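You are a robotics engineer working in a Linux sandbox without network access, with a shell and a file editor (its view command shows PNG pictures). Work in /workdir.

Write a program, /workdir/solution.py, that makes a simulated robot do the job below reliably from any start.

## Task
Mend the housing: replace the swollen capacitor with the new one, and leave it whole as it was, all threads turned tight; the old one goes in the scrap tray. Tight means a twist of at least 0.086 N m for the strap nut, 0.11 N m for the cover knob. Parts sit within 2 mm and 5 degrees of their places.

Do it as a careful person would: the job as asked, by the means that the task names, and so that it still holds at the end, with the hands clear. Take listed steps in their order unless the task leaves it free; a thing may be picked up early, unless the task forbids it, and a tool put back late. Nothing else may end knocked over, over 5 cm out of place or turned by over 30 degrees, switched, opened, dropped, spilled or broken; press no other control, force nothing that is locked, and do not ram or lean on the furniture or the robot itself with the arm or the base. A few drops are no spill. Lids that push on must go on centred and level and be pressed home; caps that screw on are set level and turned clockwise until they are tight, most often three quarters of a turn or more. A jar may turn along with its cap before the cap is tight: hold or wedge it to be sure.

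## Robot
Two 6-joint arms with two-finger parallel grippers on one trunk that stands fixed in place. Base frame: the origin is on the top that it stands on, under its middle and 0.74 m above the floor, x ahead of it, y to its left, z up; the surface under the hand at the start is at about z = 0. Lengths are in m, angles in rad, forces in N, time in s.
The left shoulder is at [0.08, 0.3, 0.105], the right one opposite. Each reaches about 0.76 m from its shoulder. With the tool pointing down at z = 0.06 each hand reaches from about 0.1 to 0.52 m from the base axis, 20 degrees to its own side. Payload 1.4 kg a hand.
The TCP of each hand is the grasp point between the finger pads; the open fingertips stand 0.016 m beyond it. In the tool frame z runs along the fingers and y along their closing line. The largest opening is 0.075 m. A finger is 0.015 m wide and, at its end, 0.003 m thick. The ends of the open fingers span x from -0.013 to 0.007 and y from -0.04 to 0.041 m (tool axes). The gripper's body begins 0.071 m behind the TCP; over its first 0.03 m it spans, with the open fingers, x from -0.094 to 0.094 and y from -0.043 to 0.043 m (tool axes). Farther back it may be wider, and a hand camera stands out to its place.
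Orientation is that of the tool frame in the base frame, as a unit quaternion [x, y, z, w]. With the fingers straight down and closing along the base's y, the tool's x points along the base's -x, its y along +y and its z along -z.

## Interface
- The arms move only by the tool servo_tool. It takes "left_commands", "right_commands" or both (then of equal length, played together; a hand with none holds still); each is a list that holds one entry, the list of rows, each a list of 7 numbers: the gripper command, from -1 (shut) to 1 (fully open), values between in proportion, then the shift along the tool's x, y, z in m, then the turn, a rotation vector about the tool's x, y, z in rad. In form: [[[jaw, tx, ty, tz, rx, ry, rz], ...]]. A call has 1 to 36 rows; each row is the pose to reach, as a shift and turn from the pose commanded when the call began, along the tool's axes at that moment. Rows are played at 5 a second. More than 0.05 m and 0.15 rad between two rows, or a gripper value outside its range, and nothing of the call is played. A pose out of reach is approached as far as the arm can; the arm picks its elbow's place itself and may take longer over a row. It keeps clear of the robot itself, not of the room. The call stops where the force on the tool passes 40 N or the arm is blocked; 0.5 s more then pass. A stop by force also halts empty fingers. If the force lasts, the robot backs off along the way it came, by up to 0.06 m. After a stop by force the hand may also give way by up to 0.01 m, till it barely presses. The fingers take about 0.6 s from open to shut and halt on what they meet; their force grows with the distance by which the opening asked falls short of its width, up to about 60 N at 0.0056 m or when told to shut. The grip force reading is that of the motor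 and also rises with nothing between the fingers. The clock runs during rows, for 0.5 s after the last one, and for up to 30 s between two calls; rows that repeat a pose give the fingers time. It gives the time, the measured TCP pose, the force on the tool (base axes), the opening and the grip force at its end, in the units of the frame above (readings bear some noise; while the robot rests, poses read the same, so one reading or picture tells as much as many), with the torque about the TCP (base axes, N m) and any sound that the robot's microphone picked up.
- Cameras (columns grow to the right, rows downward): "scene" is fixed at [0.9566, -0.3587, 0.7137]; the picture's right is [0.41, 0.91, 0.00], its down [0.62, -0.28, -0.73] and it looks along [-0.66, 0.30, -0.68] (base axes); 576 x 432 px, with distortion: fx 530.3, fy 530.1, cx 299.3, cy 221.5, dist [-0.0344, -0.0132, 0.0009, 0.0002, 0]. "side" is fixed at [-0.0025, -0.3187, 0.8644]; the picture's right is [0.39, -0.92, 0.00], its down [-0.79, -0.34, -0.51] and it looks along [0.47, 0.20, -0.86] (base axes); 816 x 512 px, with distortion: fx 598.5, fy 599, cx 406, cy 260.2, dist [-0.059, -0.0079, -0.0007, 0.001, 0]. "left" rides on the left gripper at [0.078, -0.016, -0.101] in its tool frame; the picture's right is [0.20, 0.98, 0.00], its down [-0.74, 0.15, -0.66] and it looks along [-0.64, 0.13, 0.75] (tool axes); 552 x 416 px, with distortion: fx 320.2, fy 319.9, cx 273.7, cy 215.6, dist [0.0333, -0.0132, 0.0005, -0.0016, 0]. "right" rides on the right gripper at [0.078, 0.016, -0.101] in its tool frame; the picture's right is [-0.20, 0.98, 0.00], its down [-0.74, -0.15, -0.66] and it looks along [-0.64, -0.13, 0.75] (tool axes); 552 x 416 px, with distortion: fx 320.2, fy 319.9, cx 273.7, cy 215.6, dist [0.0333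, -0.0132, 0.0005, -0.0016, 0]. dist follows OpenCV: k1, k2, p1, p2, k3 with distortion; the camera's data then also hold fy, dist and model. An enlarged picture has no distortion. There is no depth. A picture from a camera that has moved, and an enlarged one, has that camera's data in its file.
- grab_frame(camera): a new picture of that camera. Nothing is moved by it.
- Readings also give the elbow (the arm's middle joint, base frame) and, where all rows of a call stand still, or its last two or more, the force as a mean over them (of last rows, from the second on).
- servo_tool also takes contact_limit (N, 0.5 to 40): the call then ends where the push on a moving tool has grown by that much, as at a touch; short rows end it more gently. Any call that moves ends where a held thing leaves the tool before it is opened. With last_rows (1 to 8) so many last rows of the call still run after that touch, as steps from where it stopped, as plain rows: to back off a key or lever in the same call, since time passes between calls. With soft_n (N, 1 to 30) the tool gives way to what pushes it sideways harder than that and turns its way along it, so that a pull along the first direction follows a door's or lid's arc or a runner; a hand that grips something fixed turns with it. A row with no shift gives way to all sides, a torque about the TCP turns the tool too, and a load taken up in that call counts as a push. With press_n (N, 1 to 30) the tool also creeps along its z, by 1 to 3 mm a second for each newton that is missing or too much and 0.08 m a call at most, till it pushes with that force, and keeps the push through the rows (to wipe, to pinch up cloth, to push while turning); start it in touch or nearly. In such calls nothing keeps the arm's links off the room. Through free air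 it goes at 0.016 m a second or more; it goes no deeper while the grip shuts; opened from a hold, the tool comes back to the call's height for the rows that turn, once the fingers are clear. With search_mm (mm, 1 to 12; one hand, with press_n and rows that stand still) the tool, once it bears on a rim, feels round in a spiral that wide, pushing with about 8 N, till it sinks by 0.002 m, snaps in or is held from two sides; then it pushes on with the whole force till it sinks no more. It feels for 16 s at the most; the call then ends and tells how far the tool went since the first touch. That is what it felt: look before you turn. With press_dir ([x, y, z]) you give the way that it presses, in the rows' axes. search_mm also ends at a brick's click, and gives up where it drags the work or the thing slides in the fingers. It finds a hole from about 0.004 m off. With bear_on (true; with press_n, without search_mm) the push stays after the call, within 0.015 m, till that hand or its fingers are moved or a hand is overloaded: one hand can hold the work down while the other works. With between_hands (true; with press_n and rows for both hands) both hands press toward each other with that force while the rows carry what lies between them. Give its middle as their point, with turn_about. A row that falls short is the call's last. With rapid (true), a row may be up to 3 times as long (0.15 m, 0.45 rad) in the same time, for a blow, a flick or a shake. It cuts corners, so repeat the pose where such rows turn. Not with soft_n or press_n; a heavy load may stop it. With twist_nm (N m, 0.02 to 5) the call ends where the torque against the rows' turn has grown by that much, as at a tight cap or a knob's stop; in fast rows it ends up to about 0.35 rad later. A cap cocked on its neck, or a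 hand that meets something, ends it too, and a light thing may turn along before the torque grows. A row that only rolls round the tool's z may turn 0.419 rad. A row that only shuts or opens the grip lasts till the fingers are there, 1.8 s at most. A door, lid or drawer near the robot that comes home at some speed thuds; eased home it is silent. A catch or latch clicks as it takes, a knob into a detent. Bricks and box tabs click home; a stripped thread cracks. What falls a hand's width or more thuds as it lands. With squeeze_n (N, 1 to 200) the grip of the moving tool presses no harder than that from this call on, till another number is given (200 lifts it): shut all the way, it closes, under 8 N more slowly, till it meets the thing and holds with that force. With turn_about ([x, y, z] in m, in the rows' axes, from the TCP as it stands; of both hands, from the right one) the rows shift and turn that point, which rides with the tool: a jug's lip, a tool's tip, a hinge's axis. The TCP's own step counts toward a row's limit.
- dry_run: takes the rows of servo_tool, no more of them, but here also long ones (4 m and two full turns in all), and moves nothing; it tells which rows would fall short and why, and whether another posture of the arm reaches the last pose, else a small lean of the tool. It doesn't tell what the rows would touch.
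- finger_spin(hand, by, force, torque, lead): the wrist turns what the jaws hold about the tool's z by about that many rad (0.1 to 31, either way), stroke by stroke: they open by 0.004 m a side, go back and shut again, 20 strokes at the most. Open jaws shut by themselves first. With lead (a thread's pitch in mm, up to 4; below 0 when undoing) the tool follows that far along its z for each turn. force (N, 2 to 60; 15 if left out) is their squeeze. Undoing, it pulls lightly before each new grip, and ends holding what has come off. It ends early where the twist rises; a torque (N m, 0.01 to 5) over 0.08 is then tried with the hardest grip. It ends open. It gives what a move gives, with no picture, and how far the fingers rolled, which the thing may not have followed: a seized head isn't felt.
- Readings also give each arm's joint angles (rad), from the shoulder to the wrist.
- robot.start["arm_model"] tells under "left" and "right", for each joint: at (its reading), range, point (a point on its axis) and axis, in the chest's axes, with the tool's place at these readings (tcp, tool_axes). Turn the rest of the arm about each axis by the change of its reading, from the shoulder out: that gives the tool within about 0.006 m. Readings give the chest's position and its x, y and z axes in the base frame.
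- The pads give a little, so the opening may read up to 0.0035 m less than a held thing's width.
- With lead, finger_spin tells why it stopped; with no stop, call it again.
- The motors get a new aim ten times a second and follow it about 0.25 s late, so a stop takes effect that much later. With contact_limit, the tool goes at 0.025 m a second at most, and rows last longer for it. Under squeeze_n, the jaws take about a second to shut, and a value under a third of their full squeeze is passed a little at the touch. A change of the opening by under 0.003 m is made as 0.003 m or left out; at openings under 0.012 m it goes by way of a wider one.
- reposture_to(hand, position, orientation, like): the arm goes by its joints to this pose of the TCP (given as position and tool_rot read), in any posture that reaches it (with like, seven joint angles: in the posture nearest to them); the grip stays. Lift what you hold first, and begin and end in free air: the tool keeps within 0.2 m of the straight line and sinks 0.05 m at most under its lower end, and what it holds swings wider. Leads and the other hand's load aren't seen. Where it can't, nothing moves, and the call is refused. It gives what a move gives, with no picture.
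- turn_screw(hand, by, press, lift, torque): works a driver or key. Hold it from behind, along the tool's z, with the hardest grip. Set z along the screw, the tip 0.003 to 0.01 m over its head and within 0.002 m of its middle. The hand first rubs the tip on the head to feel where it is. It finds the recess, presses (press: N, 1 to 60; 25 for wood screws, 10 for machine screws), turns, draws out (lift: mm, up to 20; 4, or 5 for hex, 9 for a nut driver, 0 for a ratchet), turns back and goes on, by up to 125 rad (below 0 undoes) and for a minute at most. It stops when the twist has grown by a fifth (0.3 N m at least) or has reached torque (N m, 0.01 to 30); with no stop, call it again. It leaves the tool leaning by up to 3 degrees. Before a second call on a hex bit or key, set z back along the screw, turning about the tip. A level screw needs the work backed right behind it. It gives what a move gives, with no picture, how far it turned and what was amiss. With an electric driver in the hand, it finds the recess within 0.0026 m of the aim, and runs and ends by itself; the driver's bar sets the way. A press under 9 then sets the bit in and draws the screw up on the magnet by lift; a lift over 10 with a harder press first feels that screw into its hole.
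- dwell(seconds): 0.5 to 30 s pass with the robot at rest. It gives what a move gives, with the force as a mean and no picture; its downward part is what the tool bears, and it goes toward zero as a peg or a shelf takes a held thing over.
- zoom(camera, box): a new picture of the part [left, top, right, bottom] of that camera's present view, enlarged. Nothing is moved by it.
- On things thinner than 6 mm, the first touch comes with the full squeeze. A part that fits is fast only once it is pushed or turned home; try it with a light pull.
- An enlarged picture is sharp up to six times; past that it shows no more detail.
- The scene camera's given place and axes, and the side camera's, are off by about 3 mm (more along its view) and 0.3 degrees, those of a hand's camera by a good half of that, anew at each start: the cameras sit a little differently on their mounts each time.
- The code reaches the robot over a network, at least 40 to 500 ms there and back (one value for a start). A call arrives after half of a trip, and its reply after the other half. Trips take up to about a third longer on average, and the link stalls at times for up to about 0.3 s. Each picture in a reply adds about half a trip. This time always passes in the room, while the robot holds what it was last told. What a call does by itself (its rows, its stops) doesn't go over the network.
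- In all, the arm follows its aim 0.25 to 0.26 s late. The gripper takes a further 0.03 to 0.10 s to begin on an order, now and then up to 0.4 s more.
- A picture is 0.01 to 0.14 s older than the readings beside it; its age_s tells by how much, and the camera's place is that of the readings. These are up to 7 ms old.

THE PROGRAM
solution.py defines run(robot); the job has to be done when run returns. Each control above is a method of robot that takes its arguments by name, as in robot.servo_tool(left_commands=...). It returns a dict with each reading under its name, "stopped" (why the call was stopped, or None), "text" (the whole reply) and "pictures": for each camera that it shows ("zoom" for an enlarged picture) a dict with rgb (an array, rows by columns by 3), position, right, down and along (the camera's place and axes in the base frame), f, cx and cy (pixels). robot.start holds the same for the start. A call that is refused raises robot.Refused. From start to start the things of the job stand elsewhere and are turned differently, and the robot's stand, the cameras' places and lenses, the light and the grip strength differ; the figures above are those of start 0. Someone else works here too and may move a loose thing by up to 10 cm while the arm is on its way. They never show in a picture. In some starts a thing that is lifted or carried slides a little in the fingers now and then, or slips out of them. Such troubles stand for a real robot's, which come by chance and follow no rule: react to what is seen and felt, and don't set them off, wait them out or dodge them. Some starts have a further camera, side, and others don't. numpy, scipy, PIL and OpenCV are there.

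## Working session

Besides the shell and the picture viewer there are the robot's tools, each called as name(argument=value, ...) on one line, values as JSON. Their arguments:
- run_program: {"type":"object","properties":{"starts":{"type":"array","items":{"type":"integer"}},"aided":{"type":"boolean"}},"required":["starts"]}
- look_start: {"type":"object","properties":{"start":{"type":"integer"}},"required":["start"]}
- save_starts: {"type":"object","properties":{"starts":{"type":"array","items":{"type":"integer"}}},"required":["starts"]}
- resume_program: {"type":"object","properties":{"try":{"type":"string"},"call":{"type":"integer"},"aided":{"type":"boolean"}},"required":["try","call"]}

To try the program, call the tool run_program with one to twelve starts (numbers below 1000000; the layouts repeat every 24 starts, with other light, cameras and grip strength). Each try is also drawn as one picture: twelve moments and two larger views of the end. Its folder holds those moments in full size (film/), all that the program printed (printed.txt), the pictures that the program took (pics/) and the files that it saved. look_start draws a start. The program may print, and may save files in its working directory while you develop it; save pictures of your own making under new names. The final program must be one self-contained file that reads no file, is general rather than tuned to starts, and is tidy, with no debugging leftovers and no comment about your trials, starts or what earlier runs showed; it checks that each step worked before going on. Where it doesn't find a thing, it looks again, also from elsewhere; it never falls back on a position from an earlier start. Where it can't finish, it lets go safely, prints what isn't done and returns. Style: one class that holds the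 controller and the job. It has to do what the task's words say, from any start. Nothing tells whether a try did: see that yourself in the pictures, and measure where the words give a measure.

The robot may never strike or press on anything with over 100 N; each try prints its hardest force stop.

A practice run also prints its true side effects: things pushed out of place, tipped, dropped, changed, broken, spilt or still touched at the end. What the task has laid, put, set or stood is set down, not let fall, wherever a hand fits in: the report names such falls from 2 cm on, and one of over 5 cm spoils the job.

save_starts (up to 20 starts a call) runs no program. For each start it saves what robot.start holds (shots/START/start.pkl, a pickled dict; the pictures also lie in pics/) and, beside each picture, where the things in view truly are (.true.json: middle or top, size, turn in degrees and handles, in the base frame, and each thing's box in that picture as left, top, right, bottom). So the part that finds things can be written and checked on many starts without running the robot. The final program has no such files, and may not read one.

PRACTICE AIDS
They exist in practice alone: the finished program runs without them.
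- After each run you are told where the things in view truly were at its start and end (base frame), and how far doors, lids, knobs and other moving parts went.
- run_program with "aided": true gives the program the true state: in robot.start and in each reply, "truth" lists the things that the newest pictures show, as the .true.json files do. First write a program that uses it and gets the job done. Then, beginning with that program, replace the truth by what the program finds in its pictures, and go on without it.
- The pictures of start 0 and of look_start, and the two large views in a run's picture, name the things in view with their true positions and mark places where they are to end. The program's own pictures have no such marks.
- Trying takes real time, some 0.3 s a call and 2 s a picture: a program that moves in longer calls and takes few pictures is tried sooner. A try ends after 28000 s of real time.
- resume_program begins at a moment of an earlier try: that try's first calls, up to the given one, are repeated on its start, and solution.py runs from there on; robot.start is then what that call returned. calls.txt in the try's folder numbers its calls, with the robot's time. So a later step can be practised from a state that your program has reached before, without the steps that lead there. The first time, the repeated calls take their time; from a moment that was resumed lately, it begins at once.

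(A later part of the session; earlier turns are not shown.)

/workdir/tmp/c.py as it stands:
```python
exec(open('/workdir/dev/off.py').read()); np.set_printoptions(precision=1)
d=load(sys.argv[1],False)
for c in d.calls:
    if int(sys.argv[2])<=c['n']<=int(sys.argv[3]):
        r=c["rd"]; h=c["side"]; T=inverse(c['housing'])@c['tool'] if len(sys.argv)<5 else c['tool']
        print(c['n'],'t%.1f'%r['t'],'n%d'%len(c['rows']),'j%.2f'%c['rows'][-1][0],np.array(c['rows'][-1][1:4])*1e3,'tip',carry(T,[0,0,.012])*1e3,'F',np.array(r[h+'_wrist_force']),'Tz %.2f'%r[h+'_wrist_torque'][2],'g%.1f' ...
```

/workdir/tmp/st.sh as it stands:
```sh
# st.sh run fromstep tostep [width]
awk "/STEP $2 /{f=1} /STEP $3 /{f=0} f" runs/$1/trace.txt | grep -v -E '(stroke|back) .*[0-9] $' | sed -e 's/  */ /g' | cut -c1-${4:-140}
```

```bash
cd /workdir; for r in 1 3 6 16 4; do echo "--- $r"; grep -E 'DROP|!!' runs/042_start$r/trace.txt | sed -e 's/  */ /g' | cut -c1-120 | uniq -f2 | head -14; done; echo; tail -8 runs/042_start1/trace.txt | sed -e 's/  */ /g' | cut -c1-140; echo; bash tmp/st.sh 042_start6 16 17 | head -24; echo; bash tmp/st.sh 042_start16 10 11 | head -30
```

```text
--- 1
199 434 DROP nut 1 [396.5 316.5 77.4]
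201 437 !! Mishap the nut 1 slipped out of the fingers @ take_off>park>set_down>approach>play>set_jaw>play>play>command>
252 572 DROP nut 2 [303.7 120.3 82.4]
254 575 !! Mishap the nut 2 slipped out of the fingers @ take_off>park>set_down>approach>play>set_jaw>play>play>command>
268 598 DROP strap [436.3 199.9 118.8]
270 602 !! Mishap the strap slipped out of the fingers @ take_off>park>set_down>approach>play>set_jaw>play>play>command>
338 705 !! Unfinished the strap lies where the hand cannot take it @ put_on>fetch>stand_up>first_grip
--- 3
22 39 !! Mishap the new capacitor lies otherwise than it seemed @ prepare>stand_up>pick
138 249 DROP cover [320.4 81.7 152.9]
140 252 !! Mishap the cover slipped out of the fingers @ take_off>park>set_down>approach>play>set_jaw>play>play>command>
244 445 DROP nut 1 [412.9 312.9 79.4]
246 448 !! Mishap the nut 1 slipped out of the fingers @ take_off>park>set_down>approach>play>set_jaw>play>play>command>
325 610 !! Mishap the strap slipped out of the fingers @ take_off>park>set_down>slide>play>play>command>command
506 900 DROP nut 1 [412.5 291.4 81.6]
508 903 !! Mishap the nut 1 slipped out of the fingers @ put_on>start_thread>seat>travel>approach>play>set_jaw>play>play
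672 1162 !! Unfinished the cover cannot be found @ put_on>fetch>stand_up>locate
--- 6
46 67 !! Mishap the fingers missed the new capacitor @ prepare>stand_up>pick>missed>missed
112 171 DROP new capacitor [513.1 17.5 98.6]
114 174 !! Mishap the new capacitor slipped out of the fingers @ prepare>stand_up>set_down>approach>play>set_jaw>play>pl
212 358 DROP knob [297. -78.3 128.9]
214 362 !! Mishap the knob slipped out of the fingers @ take_off>park>set_down>approach>play>set_jaw>play>play>command>c
291 516 DROP nut 1 [ 317.6 -206.9 89.8]
293 519 !! Mishap the nut 1 slipped out of the fingers @ take_off>park>set_down>approach>play>set_jaw>play>play>command>
687 1164 !! Mishap the cover is not where it was @ put_on>fetch>pick
818 1310 !! Mishap the knob does not go onto its seat @ put_on>start_thread>seat
--- 16
206 370 DROP nut 1 [ 333.3 -165.3 90.1]
208 372 !! Mishap the nut 1 slipped out of the fingers @ take_off>park>set_down>approach>play>set_jaw>play>play>command>
298 540 DROP old capacitor [ 370.2 -168.4 107.2]
300 543 !! Mishap the old capacitor slipped out of the fingers @ scrap>locate>approach>play>set_jaw>play>play>command>co
317 586 !! Mishap there is no place to leave the old capacitor @ scrap>set_down
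338 612 DROP old capacitor [157.9 -50.7 116.9]
--- 4
101 211 !! Mishap the knob slipped out of the fingers @ take_off>unscrew>draw_out>slide>play>play>command>command
248 503 DROP nut 2 [287.6 173.1 93. ]
250 506 !! Mishap the nut 2 slipped out of the fingers @ take_off>park>set_down>approach>play>set_jaw>play>play>command>
286 558 DROP old capacitor [591.9 106.3 83.5]
289 562 !! Mishap the old capacitor slipped out of the fingers @ scrap>set_down>approach>play>set_jaw>play>play>command>
313 593 DROP new capacitor [317. 210.8 60. ]
315 596 !! Mishap the new capacitor slipped out of the fingers @ put_on>fit>seat>travel>approach>play>set_jaw>play>play>
413 718 !! Mishap the new capacitor does not go onto its seat @ put_on>fit>seat
470 778 !! Unfinished the nut 2 lies where the hand cannot take it @ put_on>fetch>stand_up>first_grip

327 689 sight_seated h 0.3 tilt 0.7 new capacitor d[ 0.1 -0. -0. ] r[ 0. 0. -0.2] sup 1.00 n98 v47 err[-4. -3. -1.]
327 689 == STEP 12 fit the strap real 496
333 698 make_out False strap d[0. 0. 0.] r[0. 0. 0.] sup 0.67 n141 v50 err[ 60. -29. 1.] tilt 0/93
333 698 spot False strap d[0. 0. 0.] r[0. 0. 0.] err[ 60. -29. 1.] tilt 0/93
338 705 make_out strap d[-64.9 32.2 4.6] r[ 72.7 41.7 -16.2] sup 0.92 n142 v52 err[-3. -3. -1.] tilt 83/93
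338 705 spot strap d[-64.9 32.2 4.6] r[ 72.7 41.7 -16.2] err[-3. -3. -1.] tilt 83/93
338 705 !! Unfinished the strap lies where the hand cannot take it @ put_on>fetch>stand_up>first_grip
340 718 == END

724 1203 == STEP 16 fit the knob real 964
731 1211 make_out knob d[ 25.8 -35.4 18. ] r[-129.6 -121.9 -2.1] sup 0.84 n124 v120 err[-3. -2. 0.] tilt 178/180
731 1211 spot knob d[ 25.8 -35.4 18. ] r[-129.6 -121.9 -2.1] err[-3. -2. 0.] tilt 178/180
734 1217 sight knob d[-1.4 2.1 1. ] r[0.7 0.2 0. ] sup 0.81 n126 v121 err[-5. 0. 1.] tilt 177/180
736 1219 sight knob d[-0.4 0.7 0.4] r[-2.4 -0.3 -0. ] sup 0.82 n125 v122 err[-5. 1. 1.] tilt 179/180
740 1223 grasp knob lean 34 r 322
741 1226 gap 24.2/24.0
743 1227 sight_held knob d[ 0.5 0.4 -1. ] r[ 0. -0.5 -0. ] sup 0.92 n79 v123
745 1233 sight_held knob d[-0.4 -0.2 0.7] r[ 0. -0.3 -0. ] sup 0.86 n80 v124
747 1236 press 4 -> -0.6 off [-4.1 0.1] F [2.2 0. 4.9] <genexpr>
747 1236 release knob table [ 391.2 -305.1 21.3] tilt 146
751 1240 sight knob d[-19.2 -2.5 -17.1] r[ 2.8 145.5 -0. ] sup 0.91 n64 v125 err[-7. -6. 4.] tilt 0/180
751 1240 range lean 0.22 span 3.70
754 1243 sight knob d[-0.4 0.2 -1.5] r[ 0. 0. -0.] sup 0.77 n74 v126 err[-7. -5. 3.] tilt 0/180
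756 1245 sight knob d[ 0.3 0.6 -1. ] r[0. 0. 0.] sup 0.82 n74 v127 err[-7. -5. 2.] tilt 0/180
760 1250 grasp knob lean 13 r 310
761 1251 gap 24.2/24.0
762 1253 range lean 0.22 span 3.70
765 1259 sight_held knob d[-0. -0. 0.3] r[-0. -0. 0.] sup 0.97 n39 v129
765 1259 sight_housing housing d[-0. -0.1 0. ] r[0. 0. 0.1] err[-4. -5. -1.] mis 7
770 1264 press 3 -> 3.0 off [-0.2 -0.6] F [1.1 0.7 9.6] rests
776 1270 press 3 -> 3.5 off [0.5 0.9] F [1.3 1.2 6.6] rests
779 1270 sight_held knob d[-0.3 -0. -0.2] r[-0. 0.1 0. ] sup 0.95 n37 v131
779 1270 sight_housing housing d[0.2 0.1 0. ] r[ 0. 0. -0.1] err[-3. -4. -1.] mis 15

284 526 == STEP 10 put the old capacitor in the tray real 408
284 526 reach_into
287 529 sight_housing housing d[ 0.2 -0.2 0. ] r[0. 0. 0.1] sup 0.91 n436 v41 err[ 0. 1. -1.] mis 6
291 533 press 0 -> -0.7 off [ 0.2 -0.2] F [ 1.6 -0.1 0.4] reach_into
293 535 grasp old capacitor lean 6 r 332
294 536 gap 37.0/37.5
296 538 call None heard: pop F [ 0.4 0.6 -1.4]
298 540 DROP old capacitor [ 370.2 -168.4 107.2]
300 543 !! Mishap the old capacitor slipped out of the fingers @ scrap>locate>approach>play>set_jaw>play>play>command>command
304 546 make_out old capacitor d[-10. -23. 34.8] r[-88.1 16.9 11.8] sup 0.92 n119 v43 err[-1. -1. -0.] tilt 89/90
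304 546 spot old capacitor d[-10. -23. 34.8] r[-88.1 16.9 11.8] err[-1. -1. -0.] tilt 89/90
307 571 sight old capacitor d[-0.9 0. -1.1] r[-0.4 -1. -0.1] sup 0.96 n106 v44 err[-2. -1. -1.] tilt 90/90
309 572 sight old capacitor d[0.5 0.4 0.1] r[ 0.5 0.2 -0. ] sup 0.95 n109 v45 err[-1. -0. -1.] tilt 89/90
312 575 grasp old capacitor lean 0 r 331
314 579 gap 41.8/37.5
317 586 sight_flat tray d[0.1 0.9 0. ] r[ -0. -0. -179.3] sup 0.70 n162 v46 err[-2. 2. 0.]
317 586 spot tray d[0.1 0.9 0. ] r[ -0. -0. -179.3] err[-2. 2. 0.]
317 586 !! Mishap there is no place to leave the old capacitor @ scrap>set_down
319 588 sight_flat tray d[0.8 1.9 0. ] r[ 0. 0. -0.1] sup 0.74 n158 v47 err[-1. 4. 0.]
319 588 spot tray d[0.8 1.9 0. ] r[ 0. 0. -0.1] err[-1. 4. 0.]
319 588 !! Mishap there is no place to leave the old capacitor @ scrap>set_down
321 591 sight_flat tray d[ 0.1 -0.4 0. ] r[ 0. 0. -0.2] sup 0.76 n157 v48 err[-1. 4. 0.]
321 591 spot tray d[ 0.1 -0.4 0. ] r[ 0. 0. -0.2] err[-1. 4. 0.]
321 591 !! Mishap there is no place to leave the old capacitor @ scrap>set_down
323 593 sight_flat tray d[ 0.4 -0.8 0. ] r[0. 0. 0.] sup 0.67 n158 v49 err[-0. 3. -0.]
323 593 spot tray d[ 0.4 -0.8 0. ] r[0. 0. 0.] err[-0. 3. -0.]
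323 593 !! Mishap there is no place to leave the old capacitor @ scrap>set_down
325 595 sight_flat tray d[0.6 3.5 0. ] r[0. 0. 0.6] sup 0.64 n159 v50 err[0. 6. 0.]
325 595 spot tray d[0.6 3.5 0. ] r[0. 0. 0.6] err[0. 6. 0.]
325 595 !! Mishap there is no place to leave the old capacitor @ scrap>set_down
```

```bash
cd /workdir && grep -B6 -A3 "325 610 !!" runs/042_start3/trace.txt | sed -e 's/  */ /g' | cut -c1-140; python3 tmp/c.py 042_start3 318 326 140; grep -B4 -A3 "101 211 !!" runs/042_start4/trace.txt | sed -e 's/  */ /g' | cut -c1-140; python3 tmp/c.py 042_start4 96 103 140; bash tmp/st.sh 042_start4 11 12 120 | grep -v sight_housing | head -50; tail -5 runs/042_start4/trace.txt | cut -c1-150;  bash tmp/st.sh 042_start3 15 16 | head
```

```text
305 582 reach_into
308 587 sight_housing housing d[ 0.4 -0.2 0. ] r[0. 0. 0.3] sup 0.90 n473 v42 err[ 2. 1. -1.] mis 8
312 592 press 0 -> -1.3 off [-0.9 -0.6] F [0. 0.3 1.4] reach_into
314 593 grasp strap lean 6 r 369
315 594 gap 23.0/23.5
320 602 sight_held strap d[-0.4 -0.8 -1. ] r[ 4.6 -0.2 -1.4] sup 1.00 n102 v43
325 610 !! Mishap the strap slipped out of the fingers @ take_off>park>set_down>slide>play>play>command>command
326 611 == STEP 10 put the old capacitor in the tray real 468
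326 611 reach_into
329 616 sight_housing housing d[-0.1 -0.1 0. ] r[ 0. 0. -0.] sup 0.88 n436 v44 err[ 2. 1. -1.] mis 4
319 t601.8 n11 j-1.00 [ -35.7 -197.1   38.2] tip [245.6 194.9  65.9] F [ 1.8  2.9 10. ] Tz -0.02 g23.7 L [ 3.5  6.5  9.  -5.5 -2.   4. ] 
323 t606.4 n1 j-1.00 [  8.6 -11.6  12.4] tip [244.4 194.1  62.7] F [ 3.   5.  18.6] Tz -0.03 g24.8 L [ 3.5  6.5  9.  -5.5 -2.   4. ] 
325 t610.0 n3 j-1.00 [ 10.8 -14.5  38.4] tip [212.4 184.3   8.6] F [-0.1  0.4 -0.6] Tz 0.00 g0.0 L [0. 0. 0. 0. 0. 0.] 
326 t611.3 n3 j-1.00 [ -2.5   1.9 -27. ] tip [213.6 182.8  33.6] F [-0.3  0.8 -1.1] Tz 0.03 g0.0 L [-3.5 -6.5 -2.6  4.7 -2.  -4. ] 
94 192 sight_housing housing d[-0. 0. 0.] r[0. 0. 0.] sup 0.90 n116 v21 err[-9. -0. -1.] mis 0
96 198 stroke 3.70 pull 6 raised 6.6 d[-0.2 0. 0.5] gap 23.8 Tz -0.01 
97 202 back -3.70 pull 0 raised 7.4 d[ 0.3 -1.2 -0. ] gap 33.9 Tz 0.04 
99 207 stroke 3.70 pull 6 raised 7.4 d[ 0.6 -0.3 6.9] gap 23.8 Tz -0.01 
101 211 !! Mishap the knob slipped out of the fingers @ take_off>unscrew>draw_out>slide>play>play>command>command
101 211 == STEP 6 take the cover off real 212
101 211 reach_into
104 216 sight_housing housing d[-0.3 0. 0. ] r[ 0. 0. -0.1] sup 0.96 n103 v22 err[-9. -0. -1.] mis 2
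96 t197.5 n17 j-1.00 [-3.5 -3.  -6.6] tip [327.7 156.5 103.6] F [-2.8  1.7 -6.2] Tz -0.01 g23.8 L [ -2.8  -3.6 -22.3  17.5  -8.3   2.2] rs
97 t201.8 n15 j-0.09 [ 0.7 -1.6  6.1] tip [328.3 155.3 103.8] F [-1.2  0.5  0.2] Tz 0.04 g33.9 L [-3.5 -1.6  0.1 -0.2  2.  -4. ] r
98 t202.6 n1 j-0.09 [ 0.4 -2.1  0.6] tip [327.8 156.4 103.1] F [ 2.5 -0.6  1.8] Tz 0.02 g33.9 L [-3.5 -6.5  8.5 -5.5 -0.  -0.1] 
99 t207.2 n17 j-1.00 [-2.9  1.1 -7.8] tip [328.5 156.2 110.8] F [-3.6  1.3 -4. ] Tz -0.01 g23.8 L [-1.6 -3.   2.5 -4.3 -4.5  0.1] rs
101 t210.8 n5 j-1.00 [ -3.1  -0.8 -13.7] tip [328.9 156.1 124.9] F [-0.3  0.1 -0.2] Tz 0.01 g0.0 L [0. 0. 0. 0. 0. 0.] 
102 t212.0 n1 j0.33 [0. 0. 0.] tip [329.  156.1 124.9] F [ 0.7 -0.5  0.2] Tz -0.03 g49.5 L [-0.   0.3 -0.4  0.2  0.  -1. ] 
103 t215.8 n15 j0.33 [ 1.9  3.4 15.3] tip [327.  157.6 107.8] F [-1.1  0.1 -1.1] Tz 0.06 g49.5 L [-2.1 -4.6  5.  -5.5 -2.  -2.5] 
300 573 == STEP 11 fit the new capacitor real 467
304 580 sight new capacitor d[ 1.9 0.6 -1.8] r[ 0. 0. -0.7] sup 1.00 n102 v45 err[-10. 0. -1.]
306 581 sight new capacitor d[-0.3 0. -0.2] r[ 0. 0. -0.] sup 1.00 n102 v46 err[-10. 0. -1.]
310 585 grasp new capacitor lean 6 r 237
311 587 gap 37.2/37.5
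313 593 DROP new capacitor [317. 210.8 60. ]
315 596 !! Mishap the new capacitor slipped out of the fingers @ put_on>fit>seat>travel>approach>play>set_jaw>play>play>
321 600 make_out new capacitor d[-1.8 0.6 19.5] r[ 0. 0. -15.6] sup 0.67 n120 v49 err[-10. 2. 3.] tilt 0/15
321 600 spot new capacitor d[-1.8 0.6 19.5] r[ 0. 0. -15.6] err[-10. 2. 3.] tilt 0/15
324 606 sight new capacitor d[ 1.1 -0.7 -5.8] r[ 0. 0. -1.5] sup 0.75 n102 v50 err[-9. 2. -3.] tilt 0/15
326 609 sight new capacitor d[-0.5 -1.1 0.6] r[0. 0. 0.] sup 0.85 n96 v51 err[-10. 1. -2.] tilt 0/15
330 613 grasp new capacitor lean 17 r 270
331 614 gap 37.2/37.5
335 617 sight_held new capacitor d[-0.6 0. -0.1] r[ 0. -0.2 -0.1] sup 0.87 n68 v53
340 623 press 7 -> 3.7 off [-0.7 -0.5] F [ 1. 0.2 12.1] plug_in
341 625 press 22 -> 2.9 off [-1.7 -0. ] F [-1.6 1.2 19.4] plug_in
342 628 press 30 -> 0.3 off [-2.4 -0.2] F [-4.1 2.7 23.9] plug_in
343 629 press -7 -> 8.5 off [-0.5 1.1] F [-3.9 1.3 -1.7] plug_in
349 635 press 7 -> 4.7 off [-1.5 0.1] F [ 1.4 -0.2 11.8] plug_in
350 638 press 22 -> 3.5 off [-2.4 0.3] F [-1.8 2. 21.4] plug_in
351 641 press 30 -> 1.5 off [-2.8 -0.2] F [-3.6 2.5 24.7] plug_in
352 642 press -7 -> 6.9 off [-1.5 -0.3] F [-1.7 -0.2 -1.6] plug_in
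355 643 sight_held new capacitor d[-3.9 -0.4 3.4] r[ 0. -2.8 -0.2] sup 0.84 n68 v55
360 648 press 7 -> 1.9 off [-1.8 0.9] F [-0.6 -0.6 9.6] plug_in
361 651 press 22 -> 1.3 off [-2.5 0.9] F [-2.3 2.1 19.5] plug_in
362 653 press 30 -> 0.3 off [-2.9 0.9] F [-4.4 1.4 24.2] plug_in
363 655 press -7 -> 7.7 off [0.2 0.4] F [-3.9 0.8 -1.3] plug_in
369 661 press 7 -> 2.0 off [-2.2 0.4] F [-2.3 -0.6 7.6] plug_in
370 663 press 22 -> -2.6 off [-0.8 -0.5] F [-0.8 0.8 16.1] plug_in
371 666 press 30 -> -3.3 off [-1. -0.4] F [-4.1 1.2 20.4] plug_in
372 667 press -7 -> 5.4 off [-0.1 0.4] F [-1.9 0.8 -1.6] plug_in
375 668 sight_held new capacitor d[-0.2 0. 0.3] r[ 0. -0.2 -0.1] sup 0.84 n68 v57
380 674 press 7 -> -0.1 off [ 1. -0.] F [-0.1 -0.1 7.8] plug_in
381 676 press 22 -> -2.9 off [ 0.7 -0.1] F [-1.2 0.6 16.3] plug_in
382 678 press 30 -> -3.8 off [ 0.4 -0. ] F [-4.2 0.5 19.7] plug_in
383 680 press -7 -> 8.5 off [-0.8 -0.4] F [ 0.2 0.4 -0.7] plug_in
389 686 press 7 -> -0.2 off [-0.7 0.5] F [1.5 0.7 7.3] plug_in
390 688 press 22 -> -2.8 off [-1.2 0.7] F [-3. 0.8 13. ] plug_in
391 691 press 30 -> -3.5 off [-1.5 0.2] F [-0.9 2.2 20.6] plug_in
392 692 press -7 -> 5.9 off [ 2.8 -1.3] F [-0.7 0.3 -1.1] plug_in
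395 693 sight_held new capacitor d[0.1 0. 0. ] r[ 0. 0.2 -0. ] sup 0.85 n68 v59
400 699 press 7 -> 1.7 off [0. 0.8] F [ 1.6 -0.1 9. ] plug_in
401 701 press 22 -> 0.5 off [-0.8 0.9] F [-3.1 1.2 18.6] plug_in
402 704 press 30 -> 0.3 off [-1. 1.] F [-3. 0.9 23.1] plug_in
403 706 press -7 -> 5.9 off [1.8 0.2] F [-1.5 0. -0.4] plug_in
406 710 sight_held new capacitor d[-1. 0.1 2.3] r[-0. -3.4 0.3] sup 0.82 n72 v60
409 713 press 4 -> -4.6 off [0.1 0.2] F [2.6 0.4 0.5] <genexpr>
410 714 press 9 -> -5.2 off [-0.3 0.5] F [ 0.4 -0.5 4.2] <genexpr>
410 714 release new capacitor table [299.6 270.5 -5.3] tilt 0
413 718 !! Mishap the new capacitor does not go onto its seat @ put_on>fit>seat
463 771 == STEP 13 fit the nut 2 real 614
470 778   make_out  nut 2 d[ 17.8 -62.1  18.5] r[ 95.6   0.7 -49.5] sup 0.75 n98 v76 err[-8. -4. -6.] tilt 92/90
470 778   spot  nut 2 d[ 17.8 -62.1  18.5] r[ 95.6   0.7 -49.5] err[-8. -4. -6.] tilt 92/90
470 778 !! Unfinished the nut 2 lies where the hand cannot take it @ put_on>fetch>stand_up>first_grip
471 789 == END
644 1127 == STEP 15 fit the cover real 842
647 1133 spot False cover d[0. 0. 0.] r[0. 0. 0.] sup 0.74 n39 v104 err[117. 5. -10.] tilt 0/10
651 1136 sight_flat False board d[0. 0. 0.] r[0. 0. 0.] sup 0.18 n48 v105 err[ 0. 13. 0.]
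651 1136 spot False cover d[0. 0. 0.] r[0. 0. 0.] sup 1.00 n0 v105 err[117. 5. -10.] tilt 0/10
653 1138 sight_flat False board d[0. 0. 0.] r[0. 0. 0.] sup 0.40 n100 v106 err[ 0. 13. 0.]
653 1138 spot False cover d[0. 0. 0.] r[0. 0. 0.] sup 0.88 n0 v106 err[117. 5. -10.] tilt 0/10
657 1141 sight_flat False board d[0. 0. 0.] r[0. 0. 0.] sup 0.25 n55 v107 err[ 0. 13. 0.]
657 1141 spot False cover d[0. 0. 0.] r[0. 0. 0.] sup 1.00 n0 v107 err[117. 5. -10.] tilt 0/10
659 1144 sight_flat False board d[0. 0. 0.] r[0. 0. 0.] sup 0.46 n59 v108 err[ 0. 13. 0.]
659 1144 spot False cover d[0. 0. 0.] r[0. 0. 0.] sup 1.00 n0 v108 err[117. 5. -10.] tilt 0/10
```

```bash
cd /workdir; wc -l src/*.py; cat mk.sh; ls runs | tail -12
```

```text
   165 src/a_geom.py
   323 src/b_vision.py
   111 src/c_world.py
   259 src/d_parts.py
   306 src/e_control.py
   243 src/f_plan.py
   277 src/g_find.py
   590 src/h_skills.py
  2274 total
#!/bin/bash
# mk.sh dev files... -> solution.py
cd /workdir; cat src/[a-z]_*.py "$@" > solution.py; python3 -m py_compile solution.py && echo ok
041_start126
041_start127
041_start128
041_start99
042_start0
042_start1
042_start11
042_start16
042_start3
042_start4
042_start6
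042_start8
```

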